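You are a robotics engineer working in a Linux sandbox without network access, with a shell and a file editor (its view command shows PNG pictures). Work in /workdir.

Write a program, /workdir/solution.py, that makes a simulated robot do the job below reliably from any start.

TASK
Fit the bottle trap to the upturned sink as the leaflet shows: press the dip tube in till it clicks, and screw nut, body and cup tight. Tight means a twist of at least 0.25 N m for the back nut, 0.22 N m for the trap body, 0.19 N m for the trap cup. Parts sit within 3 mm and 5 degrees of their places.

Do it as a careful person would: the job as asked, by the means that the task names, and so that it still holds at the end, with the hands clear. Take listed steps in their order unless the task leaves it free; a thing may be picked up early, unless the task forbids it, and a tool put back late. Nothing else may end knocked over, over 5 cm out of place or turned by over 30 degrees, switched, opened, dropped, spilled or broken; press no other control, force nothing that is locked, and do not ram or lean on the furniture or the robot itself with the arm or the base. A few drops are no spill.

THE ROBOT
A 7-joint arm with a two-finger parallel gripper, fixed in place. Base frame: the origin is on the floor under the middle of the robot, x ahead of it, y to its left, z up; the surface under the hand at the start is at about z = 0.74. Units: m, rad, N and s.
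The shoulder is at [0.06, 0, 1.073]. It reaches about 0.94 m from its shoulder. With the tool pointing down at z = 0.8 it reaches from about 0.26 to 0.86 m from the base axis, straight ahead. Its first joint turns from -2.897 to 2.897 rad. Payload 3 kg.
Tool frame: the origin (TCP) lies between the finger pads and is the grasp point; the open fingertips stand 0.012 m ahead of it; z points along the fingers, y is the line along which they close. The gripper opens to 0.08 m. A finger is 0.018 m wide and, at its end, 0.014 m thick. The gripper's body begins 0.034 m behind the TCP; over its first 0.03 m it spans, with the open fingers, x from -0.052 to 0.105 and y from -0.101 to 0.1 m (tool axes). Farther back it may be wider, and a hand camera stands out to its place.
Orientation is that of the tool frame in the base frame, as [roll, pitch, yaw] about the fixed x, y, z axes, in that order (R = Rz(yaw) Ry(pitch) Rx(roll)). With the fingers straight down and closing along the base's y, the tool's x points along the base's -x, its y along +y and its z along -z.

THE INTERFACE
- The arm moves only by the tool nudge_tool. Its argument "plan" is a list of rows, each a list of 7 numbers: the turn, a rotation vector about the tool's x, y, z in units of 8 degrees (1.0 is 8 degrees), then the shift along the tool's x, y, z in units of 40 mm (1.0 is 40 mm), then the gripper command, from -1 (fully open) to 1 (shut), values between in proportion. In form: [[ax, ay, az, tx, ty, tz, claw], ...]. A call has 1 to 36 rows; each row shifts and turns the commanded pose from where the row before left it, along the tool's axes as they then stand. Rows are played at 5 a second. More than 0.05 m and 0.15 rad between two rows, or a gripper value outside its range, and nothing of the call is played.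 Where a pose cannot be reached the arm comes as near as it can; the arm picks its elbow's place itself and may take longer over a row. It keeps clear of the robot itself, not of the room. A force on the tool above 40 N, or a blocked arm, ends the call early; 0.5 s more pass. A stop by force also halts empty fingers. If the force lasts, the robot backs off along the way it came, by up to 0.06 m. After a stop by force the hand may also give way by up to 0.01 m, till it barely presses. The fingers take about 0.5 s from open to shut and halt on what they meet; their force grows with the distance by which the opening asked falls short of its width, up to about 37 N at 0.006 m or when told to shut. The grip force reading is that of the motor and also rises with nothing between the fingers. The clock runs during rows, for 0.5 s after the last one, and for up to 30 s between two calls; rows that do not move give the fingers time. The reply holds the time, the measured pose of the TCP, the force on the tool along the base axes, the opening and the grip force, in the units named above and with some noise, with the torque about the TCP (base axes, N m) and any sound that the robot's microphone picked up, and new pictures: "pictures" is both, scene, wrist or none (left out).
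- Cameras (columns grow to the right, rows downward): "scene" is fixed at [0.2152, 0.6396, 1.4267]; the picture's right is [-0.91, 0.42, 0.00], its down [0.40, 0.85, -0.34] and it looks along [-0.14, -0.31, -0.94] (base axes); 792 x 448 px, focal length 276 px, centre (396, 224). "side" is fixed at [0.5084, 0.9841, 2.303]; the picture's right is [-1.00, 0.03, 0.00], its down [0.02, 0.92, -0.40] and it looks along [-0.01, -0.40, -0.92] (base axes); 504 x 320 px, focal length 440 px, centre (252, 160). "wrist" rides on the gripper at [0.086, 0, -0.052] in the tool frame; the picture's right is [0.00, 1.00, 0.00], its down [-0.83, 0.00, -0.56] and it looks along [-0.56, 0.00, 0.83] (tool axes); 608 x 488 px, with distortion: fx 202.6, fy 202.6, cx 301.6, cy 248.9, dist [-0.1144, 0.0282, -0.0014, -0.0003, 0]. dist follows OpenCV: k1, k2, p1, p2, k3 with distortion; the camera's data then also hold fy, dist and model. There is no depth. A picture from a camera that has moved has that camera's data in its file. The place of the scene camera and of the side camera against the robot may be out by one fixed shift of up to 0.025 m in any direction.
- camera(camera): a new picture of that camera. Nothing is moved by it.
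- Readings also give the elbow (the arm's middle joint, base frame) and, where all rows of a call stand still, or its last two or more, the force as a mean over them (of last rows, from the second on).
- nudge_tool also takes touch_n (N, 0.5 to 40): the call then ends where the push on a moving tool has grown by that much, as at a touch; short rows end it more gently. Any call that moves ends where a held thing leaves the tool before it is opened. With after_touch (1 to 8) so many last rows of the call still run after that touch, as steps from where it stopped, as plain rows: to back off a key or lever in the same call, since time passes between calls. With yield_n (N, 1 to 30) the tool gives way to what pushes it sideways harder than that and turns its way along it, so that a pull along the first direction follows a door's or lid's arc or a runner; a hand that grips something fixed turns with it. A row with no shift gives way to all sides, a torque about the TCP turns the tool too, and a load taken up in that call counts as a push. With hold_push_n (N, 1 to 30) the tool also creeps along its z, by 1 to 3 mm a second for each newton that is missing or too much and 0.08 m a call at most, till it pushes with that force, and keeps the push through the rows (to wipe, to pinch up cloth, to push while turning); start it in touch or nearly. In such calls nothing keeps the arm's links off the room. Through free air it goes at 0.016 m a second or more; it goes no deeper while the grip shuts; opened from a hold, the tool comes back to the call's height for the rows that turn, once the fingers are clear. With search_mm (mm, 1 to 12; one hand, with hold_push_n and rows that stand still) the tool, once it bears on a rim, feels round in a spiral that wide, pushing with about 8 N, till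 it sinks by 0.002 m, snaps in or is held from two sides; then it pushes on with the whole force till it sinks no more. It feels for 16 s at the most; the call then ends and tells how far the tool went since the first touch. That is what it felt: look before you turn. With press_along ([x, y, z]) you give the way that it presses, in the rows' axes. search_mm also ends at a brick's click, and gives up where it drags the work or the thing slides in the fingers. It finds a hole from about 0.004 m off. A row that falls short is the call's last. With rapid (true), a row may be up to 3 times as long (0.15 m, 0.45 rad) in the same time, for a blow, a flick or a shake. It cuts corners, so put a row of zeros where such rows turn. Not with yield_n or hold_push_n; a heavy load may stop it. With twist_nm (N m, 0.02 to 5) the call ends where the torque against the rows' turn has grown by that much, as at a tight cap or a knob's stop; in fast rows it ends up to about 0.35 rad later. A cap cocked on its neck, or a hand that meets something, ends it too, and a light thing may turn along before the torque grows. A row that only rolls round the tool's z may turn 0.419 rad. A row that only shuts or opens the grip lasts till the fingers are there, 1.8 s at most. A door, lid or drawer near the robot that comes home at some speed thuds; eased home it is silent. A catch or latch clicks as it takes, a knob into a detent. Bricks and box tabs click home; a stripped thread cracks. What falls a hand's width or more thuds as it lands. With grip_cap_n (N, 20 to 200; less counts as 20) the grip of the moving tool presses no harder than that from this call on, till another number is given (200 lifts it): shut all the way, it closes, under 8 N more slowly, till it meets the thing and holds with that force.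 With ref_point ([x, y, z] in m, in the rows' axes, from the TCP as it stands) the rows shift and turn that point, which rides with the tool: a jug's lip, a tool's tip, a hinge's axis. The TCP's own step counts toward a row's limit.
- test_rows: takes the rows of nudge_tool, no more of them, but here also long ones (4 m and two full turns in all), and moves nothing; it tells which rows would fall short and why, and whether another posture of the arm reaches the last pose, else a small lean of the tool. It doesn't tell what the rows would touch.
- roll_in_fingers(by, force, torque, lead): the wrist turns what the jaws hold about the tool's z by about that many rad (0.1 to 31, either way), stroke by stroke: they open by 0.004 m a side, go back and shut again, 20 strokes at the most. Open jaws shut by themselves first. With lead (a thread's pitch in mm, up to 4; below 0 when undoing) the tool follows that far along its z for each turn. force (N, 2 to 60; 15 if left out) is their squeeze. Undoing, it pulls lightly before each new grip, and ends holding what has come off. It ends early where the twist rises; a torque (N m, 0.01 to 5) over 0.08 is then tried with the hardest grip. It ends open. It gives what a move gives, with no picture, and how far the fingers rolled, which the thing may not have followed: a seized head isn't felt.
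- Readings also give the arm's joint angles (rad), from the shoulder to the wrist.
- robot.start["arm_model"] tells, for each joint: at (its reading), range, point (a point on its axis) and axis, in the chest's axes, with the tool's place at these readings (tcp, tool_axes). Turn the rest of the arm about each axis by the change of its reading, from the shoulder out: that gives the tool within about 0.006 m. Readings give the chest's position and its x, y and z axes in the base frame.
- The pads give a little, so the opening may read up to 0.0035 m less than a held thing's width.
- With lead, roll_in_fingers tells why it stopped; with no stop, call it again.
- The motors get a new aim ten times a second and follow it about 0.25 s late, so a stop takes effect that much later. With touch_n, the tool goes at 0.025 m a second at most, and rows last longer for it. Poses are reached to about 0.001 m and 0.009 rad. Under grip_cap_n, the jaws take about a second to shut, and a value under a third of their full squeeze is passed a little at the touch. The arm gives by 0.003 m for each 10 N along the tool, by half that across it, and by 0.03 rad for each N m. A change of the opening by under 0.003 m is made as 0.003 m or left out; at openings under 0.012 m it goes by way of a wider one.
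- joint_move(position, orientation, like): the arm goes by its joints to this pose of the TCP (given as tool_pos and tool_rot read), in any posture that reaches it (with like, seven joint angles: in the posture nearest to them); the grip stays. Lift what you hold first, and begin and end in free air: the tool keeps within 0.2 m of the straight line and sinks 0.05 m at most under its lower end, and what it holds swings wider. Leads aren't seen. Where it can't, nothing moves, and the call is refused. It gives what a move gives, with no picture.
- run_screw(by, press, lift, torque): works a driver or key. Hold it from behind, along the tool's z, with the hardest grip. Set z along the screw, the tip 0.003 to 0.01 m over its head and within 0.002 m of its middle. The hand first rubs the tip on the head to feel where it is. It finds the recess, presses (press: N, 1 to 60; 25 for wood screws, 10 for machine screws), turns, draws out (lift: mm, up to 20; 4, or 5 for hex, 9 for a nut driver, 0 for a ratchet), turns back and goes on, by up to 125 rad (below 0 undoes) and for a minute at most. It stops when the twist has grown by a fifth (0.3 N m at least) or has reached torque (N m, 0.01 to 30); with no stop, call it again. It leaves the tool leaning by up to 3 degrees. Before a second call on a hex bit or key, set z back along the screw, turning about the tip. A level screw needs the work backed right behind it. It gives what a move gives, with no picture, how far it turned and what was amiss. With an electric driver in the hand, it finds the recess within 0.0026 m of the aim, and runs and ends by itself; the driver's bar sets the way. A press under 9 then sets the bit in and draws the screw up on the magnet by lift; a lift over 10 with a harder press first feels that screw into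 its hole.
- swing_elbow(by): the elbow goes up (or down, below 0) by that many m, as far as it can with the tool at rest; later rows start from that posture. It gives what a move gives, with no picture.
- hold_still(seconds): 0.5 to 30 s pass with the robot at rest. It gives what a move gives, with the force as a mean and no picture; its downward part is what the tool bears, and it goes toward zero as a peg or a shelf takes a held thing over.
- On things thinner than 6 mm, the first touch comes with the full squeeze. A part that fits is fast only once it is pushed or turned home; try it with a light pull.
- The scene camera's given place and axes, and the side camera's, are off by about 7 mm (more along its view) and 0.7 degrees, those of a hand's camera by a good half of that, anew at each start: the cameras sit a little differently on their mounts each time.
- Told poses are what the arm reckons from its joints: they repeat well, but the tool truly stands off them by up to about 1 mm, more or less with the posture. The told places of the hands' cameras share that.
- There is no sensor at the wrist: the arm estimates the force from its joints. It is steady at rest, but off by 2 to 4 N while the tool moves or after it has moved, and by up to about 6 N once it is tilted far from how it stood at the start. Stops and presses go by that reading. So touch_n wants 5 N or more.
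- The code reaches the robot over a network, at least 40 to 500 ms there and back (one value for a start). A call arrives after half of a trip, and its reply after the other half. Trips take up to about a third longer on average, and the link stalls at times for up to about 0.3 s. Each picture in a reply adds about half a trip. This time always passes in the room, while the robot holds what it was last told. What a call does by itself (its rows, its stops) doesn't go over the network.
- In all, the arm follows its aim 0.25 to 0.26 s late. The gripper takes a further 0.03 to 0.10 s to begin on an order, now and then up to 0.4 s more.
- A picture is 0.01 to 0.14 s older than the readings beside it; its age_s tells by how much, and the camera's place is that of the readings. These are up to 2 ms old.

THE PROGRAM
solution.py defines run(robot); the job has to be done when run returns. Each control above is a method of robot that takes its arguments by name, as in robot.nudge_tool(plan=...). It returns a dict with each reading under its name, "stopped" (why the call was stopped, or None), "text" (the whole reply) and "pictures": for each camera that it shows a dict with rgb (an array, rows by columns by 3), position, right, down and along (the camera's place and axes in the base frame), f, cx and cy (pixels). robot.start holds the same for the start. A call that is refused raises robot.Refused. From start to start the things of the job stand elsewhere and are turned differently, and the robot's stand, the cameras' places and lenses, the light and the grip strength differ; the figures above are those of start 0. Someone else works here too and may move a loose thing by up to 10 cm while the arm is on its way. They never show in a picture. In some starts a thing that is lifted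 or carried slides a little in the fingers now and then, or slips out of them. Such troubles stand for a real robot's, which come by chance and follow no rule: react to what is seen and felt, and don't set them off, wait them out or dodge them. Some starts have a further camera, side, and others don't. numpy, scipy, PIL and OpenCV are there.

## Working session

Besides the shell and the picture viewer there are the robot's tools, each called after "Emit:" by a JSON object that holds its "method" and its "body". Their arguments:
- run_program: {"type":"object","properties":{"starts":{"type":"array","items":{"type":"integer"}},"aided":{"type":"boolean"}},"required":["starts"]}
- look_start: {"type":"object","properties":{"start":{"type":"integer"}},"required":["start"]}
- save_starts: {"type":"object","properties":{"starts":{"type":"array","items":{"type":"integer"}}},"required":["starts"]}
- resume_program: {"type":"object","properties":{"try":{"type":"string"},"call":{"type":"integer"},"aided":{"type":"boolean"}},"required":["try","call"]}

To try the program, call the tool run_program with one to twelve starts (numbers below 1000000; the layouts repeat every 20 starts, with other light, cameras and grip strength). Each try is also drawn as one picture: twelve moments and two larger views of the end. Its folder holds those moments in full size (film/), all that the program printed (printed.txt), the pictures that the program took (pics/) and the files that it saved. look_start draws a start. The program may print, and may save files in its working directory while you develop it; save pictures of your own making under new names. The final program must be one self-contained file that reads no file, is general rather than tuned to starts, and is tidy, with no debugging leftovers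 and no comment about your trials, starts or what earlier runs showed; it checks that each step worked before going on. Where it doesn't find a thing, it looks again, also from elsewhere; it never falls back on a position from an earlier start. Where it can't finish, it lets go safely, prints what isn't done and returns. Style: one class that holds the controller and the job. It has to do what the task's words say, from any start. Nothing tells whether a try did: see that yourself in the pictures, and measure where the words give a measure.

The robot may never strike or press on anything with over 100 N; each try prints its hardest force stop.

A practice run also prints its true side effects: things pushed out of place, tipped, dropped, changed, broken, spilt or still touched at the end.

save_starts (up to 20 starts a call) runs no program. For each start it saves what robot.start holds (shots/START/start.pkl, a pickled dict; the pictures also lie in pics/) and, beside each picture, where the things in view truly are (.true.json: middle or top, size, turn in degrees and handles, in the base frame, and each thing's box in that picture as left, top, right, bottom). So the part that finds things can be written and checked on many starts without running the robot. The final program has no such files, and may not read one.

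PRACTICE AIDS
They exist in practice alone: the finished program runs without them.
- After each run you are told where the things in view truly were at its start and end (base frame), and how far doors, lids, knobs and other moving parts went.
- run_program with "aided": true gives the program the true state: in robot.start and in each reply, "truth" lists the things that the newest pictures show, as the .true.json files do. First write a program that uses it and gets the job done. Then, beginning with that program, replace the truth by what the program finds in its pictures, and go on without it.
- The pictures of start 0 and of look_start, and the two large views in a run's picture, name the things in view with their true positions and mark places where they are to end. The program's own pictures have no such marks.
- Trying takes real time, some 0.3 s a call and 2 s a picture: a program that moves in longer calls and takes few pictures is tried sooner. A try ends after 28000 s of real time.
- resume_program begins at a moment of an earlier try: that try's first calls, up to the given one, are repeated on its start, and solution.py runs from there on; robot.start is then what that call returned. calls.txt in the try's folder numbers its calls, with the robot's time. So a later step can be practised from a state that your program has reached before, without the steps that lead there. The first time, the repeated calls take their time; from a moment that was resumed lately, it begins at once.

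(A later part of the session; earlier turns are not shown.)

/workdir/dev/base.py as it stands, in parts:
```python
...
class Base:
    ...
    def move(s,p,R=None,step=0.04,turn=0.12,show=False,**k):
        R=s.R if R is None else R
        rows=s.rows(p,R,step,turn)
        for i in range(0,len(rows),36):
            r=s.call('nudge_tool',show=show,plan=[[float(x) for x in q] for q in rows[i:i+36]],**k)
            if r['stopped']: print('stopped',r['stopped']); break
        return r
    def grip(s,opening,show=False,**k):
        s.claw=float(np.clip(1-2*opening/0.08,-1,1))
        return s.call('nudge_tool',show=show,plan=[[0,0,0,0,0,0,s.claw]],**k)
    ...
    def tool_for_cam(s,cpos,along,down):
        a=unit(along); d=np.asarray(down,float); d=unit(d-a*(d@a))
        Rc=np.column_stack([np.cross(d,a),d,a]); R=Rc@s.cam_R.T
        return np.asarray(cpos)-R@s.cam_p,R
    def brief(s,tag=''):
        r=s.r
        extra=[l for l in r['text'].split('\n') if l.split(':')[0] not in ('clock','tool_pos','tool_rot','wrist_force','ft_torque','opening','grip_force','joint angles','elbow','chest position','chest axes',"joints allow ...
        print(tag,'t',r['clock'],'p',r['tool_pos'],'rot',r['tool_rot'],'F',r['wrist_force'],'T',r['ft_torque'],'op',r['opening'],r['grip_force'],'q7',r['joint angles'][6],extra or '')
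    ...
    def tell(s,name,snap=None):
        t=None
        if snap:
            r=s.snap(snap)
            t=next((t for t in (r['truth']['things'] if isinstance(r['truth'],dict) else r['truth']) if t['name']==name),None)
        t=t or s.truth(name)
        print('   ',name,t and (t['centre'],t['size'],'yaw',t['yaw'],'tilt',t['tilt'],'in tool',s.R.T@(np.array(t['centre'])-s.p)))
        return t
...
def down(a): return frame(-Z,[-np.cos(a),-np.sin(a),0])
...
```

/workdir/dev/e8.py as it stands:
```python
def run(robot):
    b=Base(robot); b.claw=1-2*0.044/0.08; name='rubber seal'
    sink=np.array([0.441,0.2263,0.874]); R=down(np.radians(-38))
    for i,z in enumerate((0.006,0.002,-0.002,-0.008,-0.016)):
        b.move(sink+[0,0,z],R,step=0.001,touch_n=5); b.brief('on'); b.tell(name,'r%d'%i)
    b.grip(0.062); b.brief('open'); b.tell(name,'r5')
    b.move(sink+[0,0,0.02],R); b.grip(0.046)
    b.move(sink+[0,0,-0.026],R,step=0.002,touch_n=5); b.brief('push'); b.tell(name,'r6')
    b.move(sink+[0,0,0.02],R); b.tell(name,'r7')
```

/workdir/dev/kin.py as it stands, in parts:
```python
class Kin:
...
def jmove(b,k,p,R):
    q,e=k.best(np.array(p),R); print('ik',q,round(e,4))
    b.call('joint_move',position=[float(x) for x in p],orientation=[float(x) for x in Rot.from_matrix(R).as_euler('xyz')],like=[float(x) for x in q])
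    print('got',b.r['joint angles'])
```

View /workdir/dev/a.png

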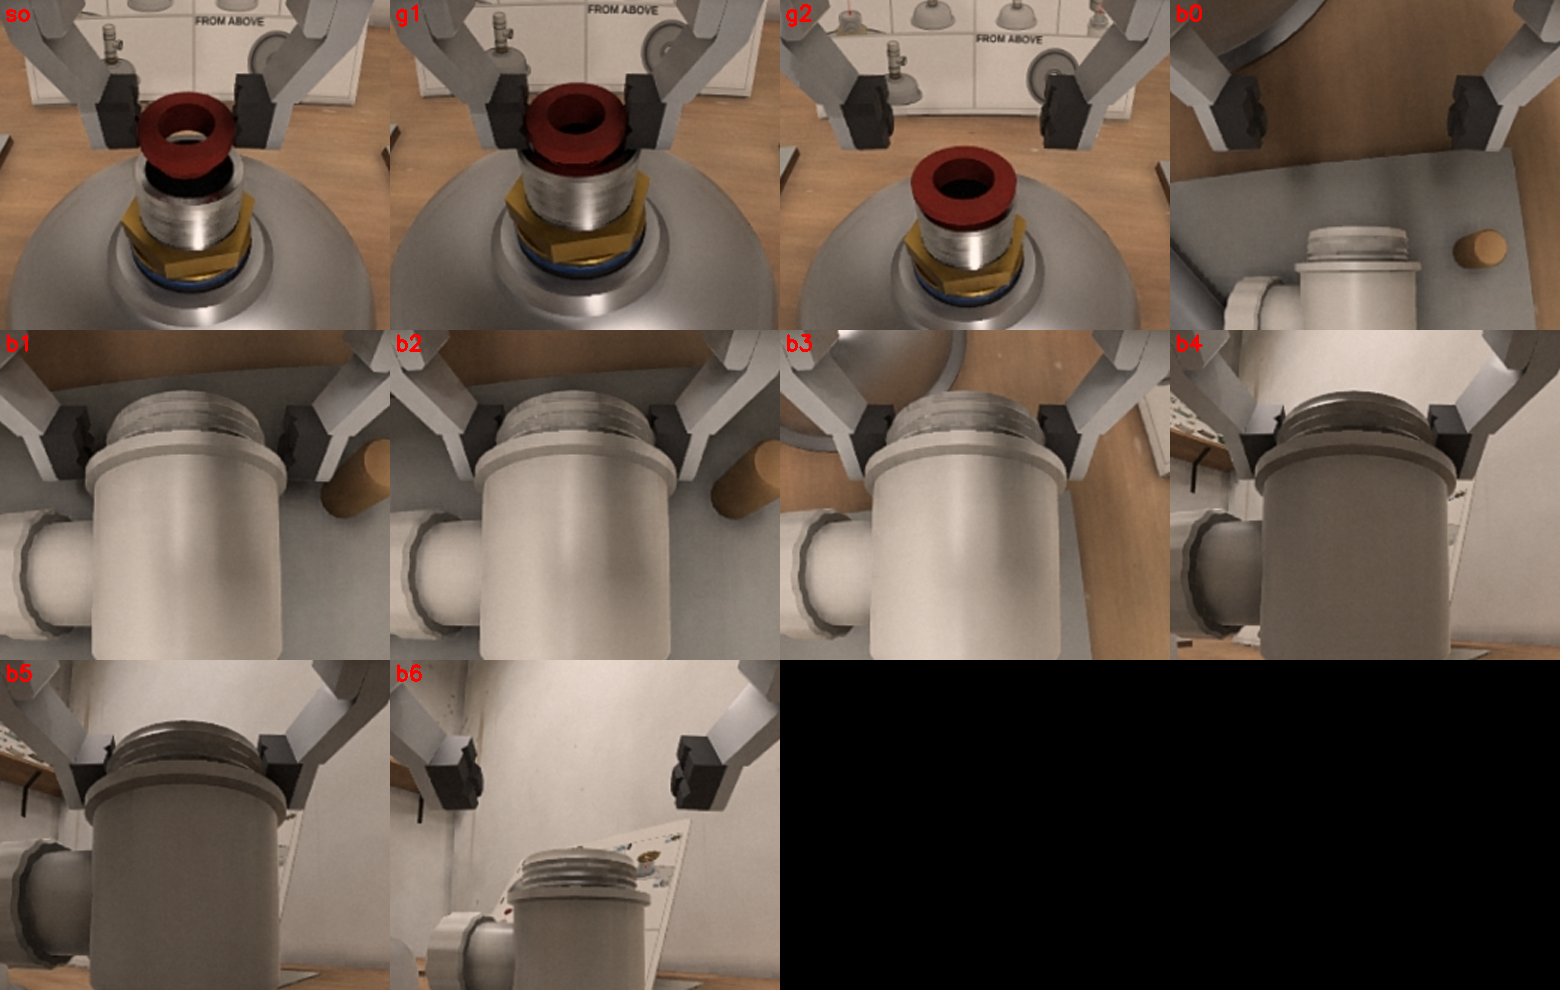

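```bash
cd /workdir; ls; ls dev; ls runs; cat dev/base.py; cat dev/kin.py
```

```text
dev
pics
runs
shots
solution.py
start0
a.png
b.png
base.py
body.png
cal1.py
cal4.npy
cup.png
e1.py
e10.py
e11.py
e2.py
e3.py
e4.py
e5.py
e6.py
e7.py
e8.py
e9.py
gasket.png
kin.py
leaf0.png
leaf1.png
leaf2.png
leaf3.png
leaf4.png
leaf5.png
leaf6.png
leaf7.png
leaf8.png
m.py
nut.png
p.sh
parts.png
rect.py
scene0.png
scene12.png
scene18.png
scene6.png
seal.png
sink.png
tube.png
vis.py
washer.png
wrist0.png
wrist1.png
002_start1
003_start11
004_start4
005_start13
006_start13
007_start13
008_start13
009_start13
010_start13
011_start13
012_start13
013_start13
import numpy as np, cv2, pickle, time, os
from scipy.spatial.transform import Rotation as Rot
np.set_printoptions(precision=4, suppress=True, linewidth=160)
def unit(v):
    v=np.asarray(v,float); return v/np.linalg.norm(v)
def frame(z,xhint):
    z=unit(z); x=np.asarray(xhint,float); x=unit(x-z*(x@z)); return np.column_stack([x,np.cross(z,x),z])
def rv(v): return Rot.from_rotvec(v).as_matrix()
class Base:
    def __init__(s,robot):
        s.robot=robot; s.r=robot.start; s.claw=-1.0; s.n=0; s.log=[]
        w=robot.start['pictures'].get('wrist') if robot.start.get('pictures') else None
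        if w is not None:
            s.cam_p=s.R.T@(w['position']-s.p)
            s.cam_R=s.R.T@np.column_stack([w['right'],w['down'],w['along']])
        else:
            s.cam_p=np.array([0.086,0,-0.052]); s.cam_R=np.array([[0,1,0],[-0.827,0,-0.562],[-0.562,0,0.827]]).T
    @property
    def p(s): return np.array(s.r['tool_pos'])
    @property
    def R(s): return Rot.from_euler('xyz',s.r['tool_rot']).as_matrix()
    def call(s,name,show=False,**k):
        r=getattr(s.robot,name)(**k)
        if 'tool_pos' in r: s.r=r
        if show: print('>>',name,{a:b for a,b in k.items() if a!='plan'},'\n',r['text'])
        return r
    def rows(s,p,R,step=0.04,turn=0.12,p0=None,R0=None):
        p0=s.p if p0 is None else p0; R0=s.R if R0 is None else R0
        w=Rot.from_matrix(R0.T@R).as_rotvec(); d=np.asarray(p)-p0
        n=int(max(1,np.ceil(np.linalg.norm(d)/step),np.ceil(np.linalg.norm(w)/turn)))
        return [list(w/n/np.radians(8))+list((R0@rv(w*i/n)).T@d/n/0.04)+[s.claw] for i in range(n)]
    def move(s,p,R=None,step=0.04,turn=0.12,show=False,**k):
        R=s.R if R is None else R
        rows=s.rows(p,R,step,turn)
        for i in range(0,len(rows),36):
            r=s.call('nudge_tool',show=show,plan=[[float(x) for x in q] for q in rows[i:i+36]],**k)
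            if r['stopped']: print('stopped',r['stopped']); break
        return r
    def grip(s,opening,show=False,**k):
        s.claw=float(np.clip(1-2*opening/0.08,-1,1))
        return s.call('nudge_tool',show=show,plan=[[0,0,0,0,0,0,s.claw]],**k)
    def snap(s,name,cam='wrist'):
        r=s.robot.camera(camera=cam); pic=r['pictures'][cam]
        pickle.dump(dict(pic=pic,reading={k:v for k,v in s.r.items() if k!='pictures'},truth=r.get('truth')),open(name+'.pkl','wb'))
        cv2.imwrite(name+'.png',pic['rgb'][:,:,::-1])
        return r
    def tool_for_cam(s,cpos,along,down):
        a=unit(along); d=np.asarray(down,float); d=unit(d-a*(d@a))
        Rc=np.column_stack([np.cross(d,a),d,a]); R=Rc@s.cam_R.T
        return np.asarray(cpos)-R@s.cam_p,R
    def brief(s,tag=''):
        r=s.r
        extra=[l for l in r['text'].split('\n') if l.split(':')[0] not in ('clock','tool_pos','tool_rot','wrist_force','ft_torque','opening','grip_force','joint angles','elbow','chest position','chest axes',"joints allow a turn about the tool's z of")]
        print(tag,'t',r['clock'],'p',r['tool_pos'],'rot',r['tool_rot'],'F',r['wrist_force'],'T',r['ft_torque'],'op',r['opening'],r['grip_force'],'q7',r['joint angles'][6],extra or '')
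    def truth(s,name,cam='wrist'):
        for c in (cam,'scene'):
            r=s.robot.camera(camera=c)
            for t in (r['truth']['things'] if isinstance(r['truth'],dict) else r['truth']):
                if t['name']==name: return t
    def tell(s,name,snap=None):
        t=None
        if snap:
            r=s.snap(snap)
            t=next((t for t in (r['truth']['things'] if isinstance(r['truth'],dict) else r['truth']) if t['name']==name),None)
        t=t or s.truth(name)
        print('   ',name,t and (t['centre'],t['size'],'yaw',t['yaw'],'tilt',t['tilt'],'in tool',s.R.T@(np.array(t['centre'])-s.p)))
        return t
Z=np.array([0,0,1.])
def down(a): return frame(-Z,[-np.cos(a),-np.sin(a),0])
def fetch(b,name,c,z,R,o,over,hi=0.93):
    c=np.array(c)
    b.move([b.p[0],b.p[1],hi]); b.move([c[0],c[1],hi],R); b.move([c[0],c[1],z+0.05]); b.grip(0.076)
    t=b.tell(name); c[:2]=t['centre'][:2]
    b.move([c[0],c[1],z],R,step=0.01); b.grip(o); b.brief('grip')
    b.move([c[0],c[1],hi],R,step=0.02); b.move([over[0],over[1],hi],R); b.move(over,R); b.brief('over'); return b.tell(name,name[0]+'o')
class Kin:
    def __init__(s,start):
        m=start['arm_model']; chest=np.array(start['chest position'])
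        s.at=np.array(m['at']); s.lo,s.hi=np.array(m['range']).T
        s.pt=np.array(m['point'])+chest; a=np.array(m['axis']); s.ax=a/np.linalg.norm(a,axis=1)[:,None]
        s.p0=np.array(m['tcp'])+chest; s.R0=Rot.from_matrix(np.array(m['tool_axes']).T).as_matrix()
        s.K=np.array([np.cross(np.eye(3),a) for a in s.ax])
    def fk(s,q):
        q=np.atleast_2d(q); n=len(q); R=np.tile(np.eye(3),(n,1,1)); t=np.zeros((n,3)); P=[];A=[]
        for i in range(7):
            P.append(R@s.pt[i]+t); A.append(R@s.ax[i])
            d=(q[:,i]-s.at[i])[:,None,None]
            R=R@(np.eye(3)+np.sin(d)*s.K[i]+(1-np.cos(d))*(s.K[i]@s.K[i])); t=P[-1]-R@s.pt[i]
        return R@s.p0+t,R@s.R0,np.stack(P,1),np.stack(A,1)
    def ik(s,p,R,q,n=40,margin=0.08):
        q=np.array(np.atleast_2d(q),float)
        for it in range(n):
            tp,tR,P,A=s.fk(q)
            e=np.hstack([p-tp,0.3*Rot.from_matrix(R@tR.transpose(0,2,1)).as_rotvec()])
            J=np.concatenate([np.cross(A,tp[:,None]-P),0.3*A],2).transpose(0,2,1)
            dq=(J.transpose(0,2,1)@np.linalg.solve(J@J.transpose(0,2,1)+4e-4*np.eye(6),e[...,None]))[...,0]
            dq*=np.minimum(1,0.4/np.maximum(1e-9,np.abs(dq).max(1)))[:,None]
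            q=np.clip(q+dq,s.lo+margin,s.hi-margin)
        return q,np.linalg.norm(e,axis=1)
    def best(s,p,R):
        az=np.arctan2(p[1],p[0]-0.06)
        seeds=np.array([[az-0.6*q3,0.5,q3,1.9,q5,0.7,q7] for q3 in (-0.6,0,0.6) for q5 in (-1.2,0,1.2) for q7 in (-2.8,-0.8,1.2)])
        q,e=s.ik(p,R,seeds)
        c=(((q-(s.lo+s.hi)/2)/((s.hi-s.lo)/2))**6).sum(1)+0.3*q[:,2]**2+1000*e
        i=np.argmin(c); return q[i],e[i]
def jmove(b,k,p,R):
    q,e=k.best(np.array(p),R); print('ik',q,round(e,4))
    b.call('joint_move',position=[float(x) for x in p],orientation=[float(x) for x in Rot.from_matrix(R).as_euler('xyz')],like=[float(x) for x in q])
    print('got',b.r['joint angles'])
```

```bash
cd /workdir; cat dev/vis.py; cat dev/cal1.py; cat dev/m.py; cat dev/p.sh; tail -5 runs/013_start13/calls.txt; ls runs/013_start13; tail -80 solution.py
```

```text
import cv2,numpy as np,pickle
def proj(pic,P):
    P=np.atleast_2d(P)-pic['position']
    x=P@pic['right'];y=P@pic['down'];z=P@pic['along']
    x=x/z;y=y/z
    if 'dist' in pic:
        k1,k2,p1,p2,k3=pic['dist']; r2=x*x+y*y; g=1+k1*r2+k2*r2**2+k3*r2**3
        x,y=x*g+2*p1*x*y+p2*(r2+2*x*x), y*g+p1*(r2+2*y*y)+2*p2*x*y
    return np.column_stack([pic['cx']+pic['f']*x,pic['cy']+pic.get('fy',pic['f'])*y])
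def crop(pic,c,half=110,scale=2.5,flip=True):
    u,v=proj(pic,c)[0]
    im=cv2.getRectSubPix(pic['rgb'][:,:,::-1].copy(),(2*half,2*half),(float(u),float(v)))
    im=cv2.resize(im,None,fx=scale,fy=scale,interpolation=cv2.INTER_CUBIC)
    return im[::-1,::-1].copy() if flip else im
def grid(ims,n):
    ims=list(ims)
    while len(ims)%n: ims.append(ims[0]*0)
    return np.vstack([np.hstack(ims[i:i+n]) for i in range(0,len(ims),n)])
import sys; sys.path.insert(0,'dev')
from vis import *
from scipy.spatial.transform import Rotation as Rot
from scipy.optimize import least_squares
from scipy import ndimage as ni
np.set_printoptions(precision=4,suppress=True)
def rays(pic,uv):
    K=np.array([[pic['f'],0,pic['cx']],[0,pic.get('fy',pic['f']),pic['cy']],[0,0,1]])
    n=cv2.undistortPointsIter(np.asarray(uv,np.float64).reshape(-1,1,2),K,np.array(pic.get('dist',np.zeros(5))),None,None,(3,50,1e-9)).reshape(-1,2)
    return np.column_stack([n,np.ones(len(n))])
def fix(pic,x):
    C=np.column_stack([pic['right'],pic['down'],pic['along']])
    q=dict(pic); q['position']=pic['position']+C@x[:3]; C=C@Rot.from_rotvec(x[3:6]).as_matrix()
    q['right'],q['down'],q['along']=C.T
    return q
if __name__=='__main__':
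    pics=[pickle.load(open(f'runs/004_start4/sink{k}.pkl','rb'))['pic'] for k in range(6)]
    E=[]
    for p in pics:
        g=p['rgb'].astype(float).mean(2); u,v=proj(p,[0.347,0.353,0.874])[0]
        a=np.linspace(0,2*np.pi,72,endpoint=False); r=np.arange(0,60,0.1); pts=[]
        for t in a:
            prof=ni.map_coordinates(g,[v+r*np.sin(t),u+r*np.cos(t)],order=1)
            i=np.argmax(prof>45); hi=prof[i+15:i+20].mean(); lo=prof[i-25:i-15].mean(); i=np.argmax(prof>(hi+lo)/2)
            pts.append([u+r[i]*np.cos(t),v+r[i]*np.sin(t)])
        E.append(rays(p,pts))
    def res(x):
        out=[]
        for p,e in zip(pics,E):
            q=fix(p,x); C=np.column_stack([q['right'],q['down'],q['along']]); d=e@C.T
            P=q['position']+d*((x[8]-q['position'][2])/d[:,2])[:,None]
            out.append((np.hypot(P[:,0]-x[6],P[:,1]-x[7])-x[9])*1000)
        return np.concatenate(out+[x[:3]/0.004*1,x[3:6]/0.007*1])
    s=least_squares(res,[0,0,0,0,0,0,0.347,0.353,0.874,0.0165],x_scale=0.001)
    print(s.x, [round(np.std(s.fun[i*72:i*72+72]),2) for i in range(6)])
    np.save('dev/cal4.npy',s.x)
import sys,glob; sys.path.insert(0,'dev')
from vis import *
d=sorted(glob.glob('runs/*'))[-1] if sys.argv[1]=='-' else glob.glob('runs/'+sys.argv[1]+'*')[0]
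ims=[]
for n in sys.argv[2:]:
    im=cv2.imread(f'{d}/{n}.png')[200:420,170:430][::-1,::-1]
    im=cv2.resize(im,None,fx=1.5,fy=1.5,interpolation=cv2.INTER_CUBIC); cv2.putText(im,n,(5,20),0,.7,(0,0,255),2); ims.append(im)
cv2.imwrite('dev/a.png',grid(ims,4))
d=$(ls -d /workdir/runs/* | tail -1); cut -c1-${2:-300} $d/printed.txt | head -${1:-200}
227 311.9 s camera
228 312.9 s nudge_tool
229 314.0 s nudge_tool
230 314.1 s camera
231 315.1 s nudge_tool
b0.pkl
b0.png
b1.pkl
b1.png
b2.pkl
b2.png
b3.pkl
b3.png
b4.pkl
b4.png
b5.pkl
b5.png
b6.pkl
b6.png
calls.txt
film
film.png
g1.pkl
g1.png
g2.pkl
g2.png
pics
printed.txt
so.pkl
so.png
solution.py
            for t in (r['truth']['things'] if isinstance(r['truth'],dict) else r['truth']):
                if t['name']==name: return t
    def tell(s,name,snap=None):
        t=None
        if snap:
            r=s.snap(snap)
            t=next((t for t in (r['truth']['things'] if isinstance(r['truth'],dict) else r['truth']) if t['name']==name),None)
        t=t or s.truth(name)
        print('   ',name,t and (t['centre'],t['size'],'yaw',t['yaw'],'tilt',t['tilt'],'in tool',s.R.T@(np.array(t['centre'])-s.p)))
        return t
Z=np.array([0,0,1.])
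def down(a): return frame(-Z,[-np.cos(a),-np.sin(a),0])
def fetch(b,name,c,z,R,o,over,hi=0.93):
    c=np.array(c)
    b.move([b.p[0],b.p[1],hi]); b.move([c[0],c[1],hi],R); b.move([c[0],c[1],z+0.05]); b.grip(0.076)
    t=b.tell(name); c[:2]=t['centre'][:2]
    b.move([c[0],c[1],z],R,step=0.01); b.grip(o); b.brief('grip')
    b.move([c[0],c[1],hi],R,step=0.02); b.move([over[0],over[1],hi],R); b.move(over,R); b.brief('over'); return b.tell(name,name[0]+'o')
class Kin:
    def __init__(s,start):
        m=start['arm_model']; chest=np.array(start['chest position'])
        s.at=np.array(m['at']); s.lo,s.hi=np.array(m['range']).T
        s.pt=np.array(m['point'])+chest; a=np.array(m['axis']); s.ax=a/np.linalg.norm(a,axis=1)[:,None]
        s.p0=np.array(m['tcp'])+chest; s.R0=Rot.from_matrix(np.array(m['tool_axes']).T).as_matrix()
        s.K=np.array([np.cross(np.eye(3),a) for a in s.ax])
    def fk(s,q):
        q=np.atleast_2d(q); n=len(q); R=np.tile(np.eye(3),(n,1,1)); t=np.zeros((n,3)); P=[];A=[]
        for i in range(7):
            P.append(R@s.pt[i]+t); A.append(R@s.ax[i])
            d=(q[:,i]-s.at[i])[:,None,None]
            R=R@(np.eye(3)+np.sin(d)*s.K[i]+(1-np.cos(d))*(s.K[i]@s.K[i])); t=P[-1]-R@s.pt[i]
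        return R@s.p0+t,R@s.R0,np.stack(P,1),np.stack(A,1)
    def ik(s,p,R,q,n=40,margin=0.08):
        q=np.array(np.atleast_2d(q),float)
        for it in range(n):
            tp,tR,P,A=s.fk(q)
            e=np.hstack([p-tp,0.3*Rot.from_matrix(R@tR.transpose(0,2,1)).as_rotvec()])
            J=np.concatenate([np.cross(A,tp[:,None]-P),0.3*A],2).transpose(0,2,1)
            dq=(J.transpose(0,2,1)@np.linalg.solve(J@J.transpose(0,2,1)+4e-4*np.eye(6),e[...,None]))[...,0]
            dq*=np.minimum(1,0.4/np.maximum(1e-9,np.abs(dq).max(1)))[:,None]
            q=np.clip(q+dq,s.lo+margin,s.hi-margin)
        return q,np.linalg.norm(e,axis=1)
    def best(s,p,R):
        az=np.arctan2(p[1],p[0]-0.06)
        seeds=np.array([[az-0.6*q3,0.5,q3,1.9,q5,0.7,q7] for q3 in (-0.6,0,0.6) for q5 in (-1.2,0,1.2) for q7 in (-2.8,-0.8,1.2)])
        q,e=s.ik(p,R,seeds)
        c=(((q-(s.lo+s.hi)/2)/((s.hi-s.lo)/2))**6).sum(1)+0.3*q[:,2]**2+1000*e
        i=np.argmin(c); return q[i],e[i]
def jmove(b,k,p,R):
    q,e=k.best(np.array(p),R); print('ik',q,round(e,4))
    b.call('joint_move',position=[float(x) for x in p],orientation=[float(x) for x in Rot.from_matrix(R).as_euler('xyz')],like=[float(x) for x in q])
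    print('got',b.r['joint angles'])
def run(robot):
    b=Base(robot); k=Kin(robot.start)
    b.move(b.p+[0,0,0.04]); t=b.tell('upturned steel sink'); sink=np.array(t['centre']); sink[2]=0.874
    name='stepped gasket'; R=down(np.radians(50))
    t=fetch(b,name,[0.155,0.464,0.757],0.7665,R,0.03,sink+[0,0,0.025])
    b.move(sink+[0,0,0.006],R,step=0.001,touch_n=5); b.brief('on'); b.tell(name,'g1')
    b.grip(0.05); b.move(sink+[0,0,0.04],R); b.tell(name,'g2')
    b.move(sink+[0,0,0.12],R); b.grip(0.062)
    name='trap body'
    yaw=np.radians(-141); xb=np.array([np.cos(yaw)*0.966,np.sin(yaw)*0.966,-0.26]); ax=np.array([np.sin(yaw),-np.cos(yaw),0.0])
    o=np.array([0.7,0.087,0.777])-0.0135*xb-0.048*ax
    phi=np.radians(60); zt=-np.cos(phi)*ax-np.sin(phi)*Z
    R=frame(zt,Z); g=o+ax*0.098+Z*0.001
    jmove(b,k,g-zt*0.06+Z*0.12,R); b.move(g-zt*0.06,R); b.tell(name,'b0'); b.move(g,R,step=0.005); b.brief('at'); b.tell(name,'b1')
    b.grip(0); b.brief('grip'); b.tell(name,'b2')
    b.move(g+Z*0.15,R,step=0.02); b.brief('up'); b.tell(name,'b3')
    # stand it
    M=frame(ax,-Z); spot=np.array([0.70,0.087,0.752])
    best=None
    for a in np.radians(np.arange(0,360,30)):
        N=frame(Z,[np.cos(a),np.sin(a),0])@M.T; p=spot+N@(g-o); q,e=k.best(p,N@R)
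        c=(((q-(k.lo+k.hi)/2)/((k.hi-k.lo)/2))**6).sum()+1000*e
        print(round(np.degrees(a)),q,round(c,2))
        if best is None or c<best[0]: best=(c,p,N@R)
    _,p,R=best
    jmove(b,k,p+Z*0.08,R); b.move(p+Z*0.01,R); b.tell(name,'b4')
    b.move(p-Z*0.005,R,step=0.001,touch_n=5); b.brief('stand'); b.tell(name,'b5')
    b.grip(0.065); b.move(b.p-R[:,2]*0.04,R,step=0.02); b.tell(name,'b6'); b.move(b.p+Z*0.08,R)
```

View /workdir/runs/013_start13/film.png

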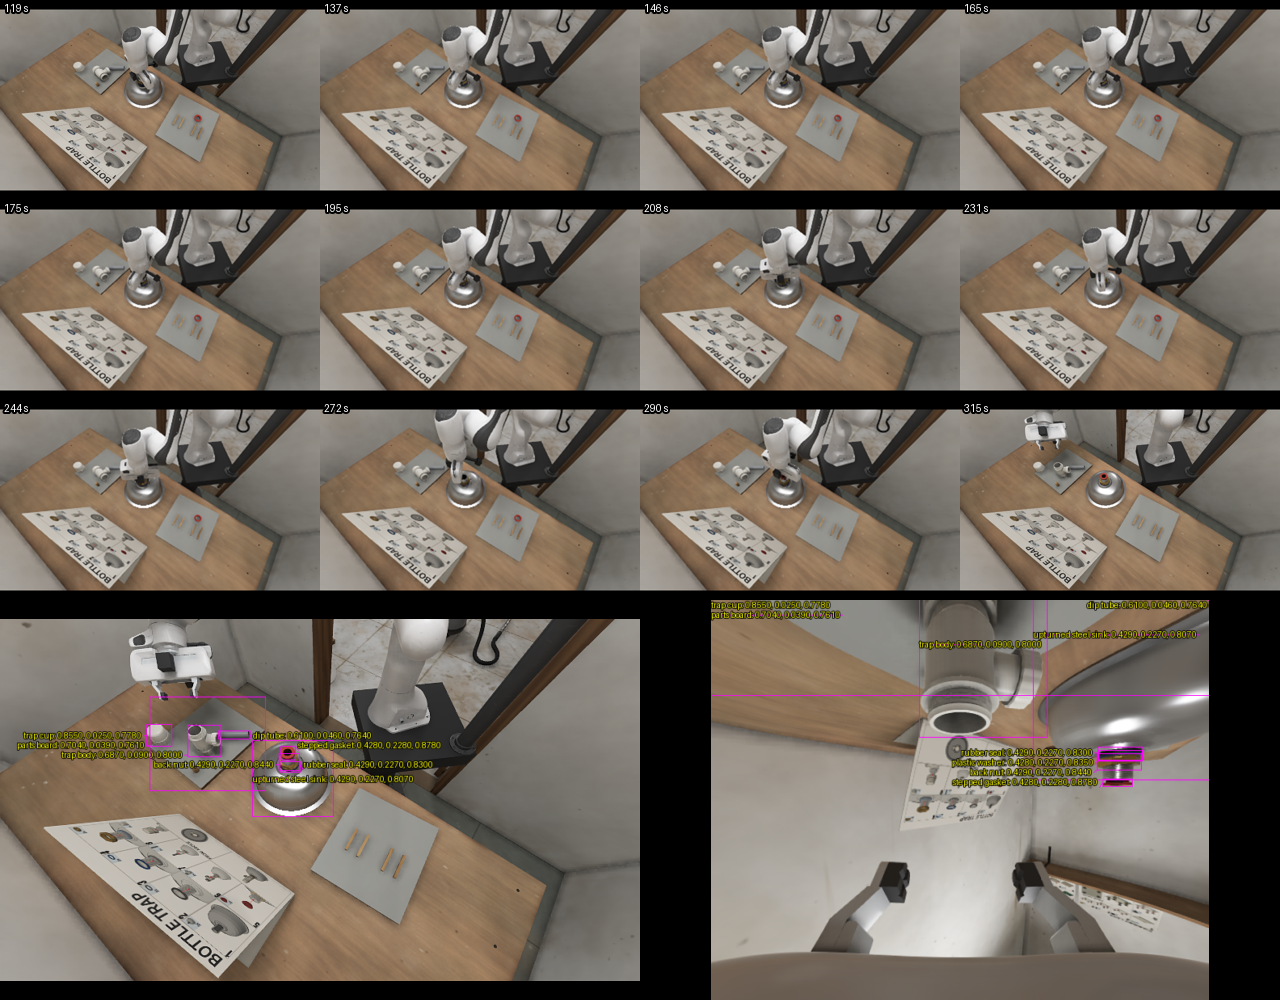

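```bash
cd /workdir; sh dev/p.sh 80 330; cat start0/pics/*.true.json 2>/dev/null | head -50; ls shots/13 shots/13/pics
```

```text
    upturned steel sink ([0.429, 0.227, 0.807], [0.26, 0.26, 0.134], 'yaw', -76.0, 'tilt', 0, 'in tool', array([0.0104, 0.0002, 0.1218]))
    stepped gasket ([0.155, 0.464, 0.757], [0.04, 0.04, 0.011], 'yaw', 29.0, 'tilt', 0, 'in tool', array([0.0003, 0.0001, 0.0597]))
grip t 280.3 p [0.1553, 0.4639, 0.7664] rot [3.141, -0.002, -2.267] F [-0.6, 0.4, 1.8] T [-0.11, -0.03, 0.0] op 0.0307 2.6 q7 0.73 ['mean force: [-0.81, 0.15, 1.58]']
over t 285.9 p [0.4286, 0.2278, 0.899] rot [3.141, -0.005, -2.274] F [-0.7, -0.1, 1.5] T [0.04, 0.03, 0.01] op 0.0304 1.5 q7 -0.311 
    stepped gasket ([0.428, 0.228, 0.887], [0.04, 0.04, 0.011], 'yaw', 31.0, 'tilt', 0, 'in tool', array([0.0002, 0.0006, 0.012 ]))
stopped stopped in row 16: the force on the tool changed by as much as was asked; the commanded pose now lies on the row's line, as far along as the tool got
on t 289.8 p [0.4285, 0.2279, 0.8867] rot [3.141, -0.005, -2.265] F [-2.4, 0.7, 2.0] T [-0.14, -0.05, 0.16] op 0.0307 1.6 q7 -0.319 ["stopped in row 16: the force on the tool changed by as much as was asked; the commanded pose now lies on the row's line, as far along as the tool got"]
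    stepped gasket ([0.428, 0.228, 0.878], [0.04, 0.04, 0.011], 'yaw', 32.0, 'tilt', 0, 'in tool', array([0.0002, 0.0004, 0.0087]))
    stepped gasket ([0.428, 0.228, 0.878], [0.04, 0.04, 0.011], 'yaw', 32.0, 'tilt', 0, 'in tool', array([-0.0007,  0.002 ,  0.0361]))
ik [ 0.3441  0.3063  0.001   2.0331 -0.749   0.7665 -1.3637] 0.0
got [0.363, 0.309, -0.019, 2.03, -0.74, 0.766, -1.37]
    trap body ([0.7, 0.087, 0.777], [0.084, 0.057, 0.096], 'yaw', -141.0, 'tilt', 89, 'in tool', array([0.0407, 0.0134, 0.0898]))
at t 300.1 p [0.6792, 0.134, 0.7811] rot [3.142, -0.525, -0.892] F [-0.1, 0.8, -0.3] T [-0.15, 0.14, 0.1] op 0.0624 0.1 q7 -1.134 
    trap body ([0.7, 0.087, 0.777], [0.084, 0.057, 0.096], 'yaw', -141.0, 'tilt', 89, 'in tool', array([0.0409, 0.0133, 0.0284]))
grip t 301.6 p [0.6792, 0.1339, 0.7809] rot [3.14, -0.524, -0.883] F [0.6, 0.2, 0.4] T [-0.07, 0.24, 0.06] op 0.0451 26.8 q7 -1.138 ['mean force: [0.4, 0.37, 0.26]']
    trap body ([0.7, 0.087, 0.777], [0.084, 0.057, 0.096], 'yaw', -141.0, 'tilt', 89, 'in tool', array([0.0409, 0.0137, 0.0281]))
up t 303.9 p [0.6784, 0.1336, 0.9317] rot [-3.14, -0.522, -0.894] F [-0.3, -0.1, -0.9] T [-0.02, 0.08, 0.01] op 0.0451 27.1 q7 -1.375 
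    trap body ([0.699, 0.086, 0.928], [0.084, 0.057, 0.096], 'yaw', -141.0, 'tilt', 89, 'in tool', array([0.0415, 0.0138, 0.0281]))
0 [-0.9776  1.0386  1.0904  2.1345 -2.7479  0.7738  1.9969] 1.68
30 [ 0.2146  0.5262 -0.1225  2.0683  2.4137  0.6068 -2.6703] 0.45
60 [-0.06    0.5828  0.0413  1.987   1.6609  0.8517 -2.4725] 0.08
90 [-0.1658  0.7397  0.0746  1.7085  1.1037  1.2074 -2.3864] 0.04
120 [-0.1683  0.999   0.1003  1.2209  0.7118  1.6468 -2.4029] 0.07
150 [-0.2732  1.3207  0.5991  0.7298  0.0168  2.0333 -2.4243] 23.01
180 [ 0.0284  1.2077  0.154   0.763  -0.0043  2.1644 -2.9686] 57.04
210 [ 0.402   1.2202 -0.3554  0.7968 -0.0378  2.089  -3.5677] 45.23
240 [ 0.8227  1.6392 -1.4245  0.7956  0.5976  1.9513  1.9969] 3.73
270 [ 1.1317  1.2388 -1.0288  1.5421 -0.0041  1.1578  1.9281] 0.87
300 [ 1.3678  1.2701 -1.1453  1.9728  0.0503  0.4719  1.6556] 0.57
330 [ 1.2318  1.1731 -0.8642  2.0416  1.1603 -0.2748  0.2478] 0.46
ik [-0.168   0.587   0.0686  1.7514  1.0796  1.266  -2.2881] 0.0
got [-0.195, 0.586, 0.103, 1.756, 1.063, 1.25, -2.285]
    trap body ([0.686, 0.09, 0.81], [0.084, 0.057, 0.096], 'yaw', 170.0, 'tilt', 1, 'in tool', array([0.0414, 0.0139, 0.0274]))
stopped stopped in row 14: the force on the tool changed by as much as was asked; the commanded pose now lies on the row's line, as far along as the tool got
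stand t 311.9 p [0.6999, 0.0863, 0.8501] rot [-3.138, 1.044, -1.571] F [0.2, 1.0, 5.0] T [-0.27, 0.2, 0.03] op 0.0451 27.7 q7 -2.381 ["stopped in row 14: the force on the tool changed by as much as was asked; the commanded pose now lies on the row's line, as far along as the tool got"]
    trap body ([0.687, 0.089, 0.8], [0.084, 0.057, 0.096], 'yaw', 170.0, 'tilt', 0, 'in tool', array([0.042 , 0.013 , 0.0275]))
    trap body ([0.687, 0.09, 0.8], [0.084, 0.057, 0.096], 'yaw', 170.0, 'tilt', 0, 'in tool', array([0.0412, 0.013 , 0.0692]))
shots/13:
pics
start.pkl

shots/13/pics:
000_scene.json
000_scene.png
000_scene.true.json
000_side.json
000_side.png
000_side.true.json
000_wrist.json
000_wrist.png
000_wrist.true.json
```

```bash
cd /workdir; cat > dev/e12.py <<'EOF'
def side(b,k,c,name,az,d=0.13,el=0.35):
    a=np.array([np.cos(az)*np.cos(el),np.sin(az)*np.cos(el),-np.sin(el)])
    p,R=b.tool_for_cam(c-a*d,a,Z); return p,R
def run(robot):
    b=Base(robot); k=Kin(robot.start); b.claw=1-2*0.065/0.08
    sink=np.array([0.429,0.227,0.874]); R=down(np.radians(30))
    jmove(b,k,sink+[0,0,0.12],R); b.grip(0.008)
    b.move(sink+[0,0,0.035],R); b.tell('stepped gasket','g0')
    b.grip(0.024)
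    b.move(sink+[0,0,0.026],R)
    b.move(sink+[0,0,0.012],R,step=0.001,touch_n=5); b.brief('on'); b.tell('stepped gasket','g1')
    for i in range(3):
        b.move(b.p-[0,0,0.0015],R,step=0.001); b.brief('press'); b.tell('stepped gasket')
    b.move(sink+[0,0,0.05],R); b.tell('stepped gasket','g2')
    b.move(sink+[0,0,0.12],R); b.grip(0.07)
    c=np.array([0.700,0.087,0.752]); R=down(np.radians(0))
    b.move(c+[0,0,0.25],R);b.move(c+[0,0,0.14],R); b.tell('trap body','b0')
    b.move(c+[0,0,0.0965],R,step=0.005); b.brief('at'); b.grip(0); b.brief('grip'); b.tell('trap body','b1')
    b.move(c+[0,0,0.26],R); b.move(sink+[0,0,0.14],R); b.move(sink+[0,0,0.115],R); t=b.tell('trap body','b2')
    b.move(sink+[0,0,0.07],R,step=0.001,touch_n=5); b.brief('on'); b.tell('trap body','b3'); b.tell('stepped gasket'); b.tell('upturned steel sink')
    print(b.r['text'])
EOF
cat dev/base.py dev/kin.py dev/e12.py > solution.py; grep -n "stroke\|hold_push" dev/e9.py dev/e10.py dev/e8.py | head -20; cat dev/e10.py
```

```text
dev/e9.py:18:        r=b.call('nudge_tool',plan=[[0,0,d/np.radians(8),0,0,pitch*d/2/np.pi/0.04,1]]*k,twist_nm=0.2,hold_push_n=4); b.brief('turn'); z=b.p[2]
dev/e9.py:21:    b.call('nudge_tool',plan=[[0,0,0,0,0,0,1]]*10,hold_push_n=18); b.brief('press')
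dev/e9.py:23:        b.call('nudge_tool',plan=[[0,0,0.025/np.radians(8),0,0,0,1]]*2+[[0,0,0,0,0,0,1]]*3,hold_push_n=18); b.brief('step'); b.tell(name)
dev/e10.py:14:        b.call('nudge_tool',plan=[[0,0,0,0,0,0,1]]*5,hold_push_n=10); b.brief('press')
dev/e10.py:16:            r=b.call('nudge_tool',plan=[[0,0,2*np.pi/3/40/np.radians(8),0,0,0,1]]*2+[[0,0,0,0,0,0,1]]*2,hold_push_n=10 if not done else 16)
def run(robot):
    b=Base(robot); name='back nut'
    sink=np.array([0.441,0.2263,0.874]); pitch=0.0023
    a0=np.radians(178+30-120); z=0.858
    for i in range(9):
        b.grip(0.07); b.move([sink[0],sink[1],z],down(a0),turn=0.14); b.grip(0)
        k=14; d=2*np.pi/3/k
        r=b.call('nudge_tool',plan=[[0,0,d/np.radians(8),0,0,pitch*d/2/np.pi/0.04,1]]*k,twist_nm=0.4); z-=pitch/3
        print(i,r['tool_pos'],r['wrist_force'],r['ft_torque'],r['opening'],r['stopped'])
    b.tell(name); b.tell('upturned steel sink')
    done=0
    for j in range(4):
        b.grip(0.07); b.move([sink[0],sink[1],z],down(a0),turn=0.14); b.grip(0); z-=pitch/3
        b.call('nudge_tool',plan=[[0,0,0,0,0,0,1]]*5,hold_push_n=10); b.brief('press')
        for i in range(20):
            r=b.call('nudge_tool',plan=[[0,0,2*np.pi/3/40/np.radians(8),0,0,0,1]]*2+[[0,0,0,0,0,0,1]]*2,hold_push_n=10 if not done else 16)
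            s=''
            if abs(r['ft_torque'][2])>0.2 or done:
                done+=1; T={t['name']:t for t in robot.camera(camera='scene')['truth']}; s=(T[name]['yaw'],T[name]['centre'][2],T['upturned steel sink']['yaw'])
            print(j,i,r['tool_pos'][2],r['tool_rot'][2],r['wrist_force'],r['ft_torque'][2],r['opening'],s,r.get('sound',''),r['stopped'] or '')
            if done>10: break
        if done>10: break
    b.brief()
    b.grip(0.07); b.brief('open'); b.move(b.p+[0,0,0.05]);b.tell(name,'n2')
```

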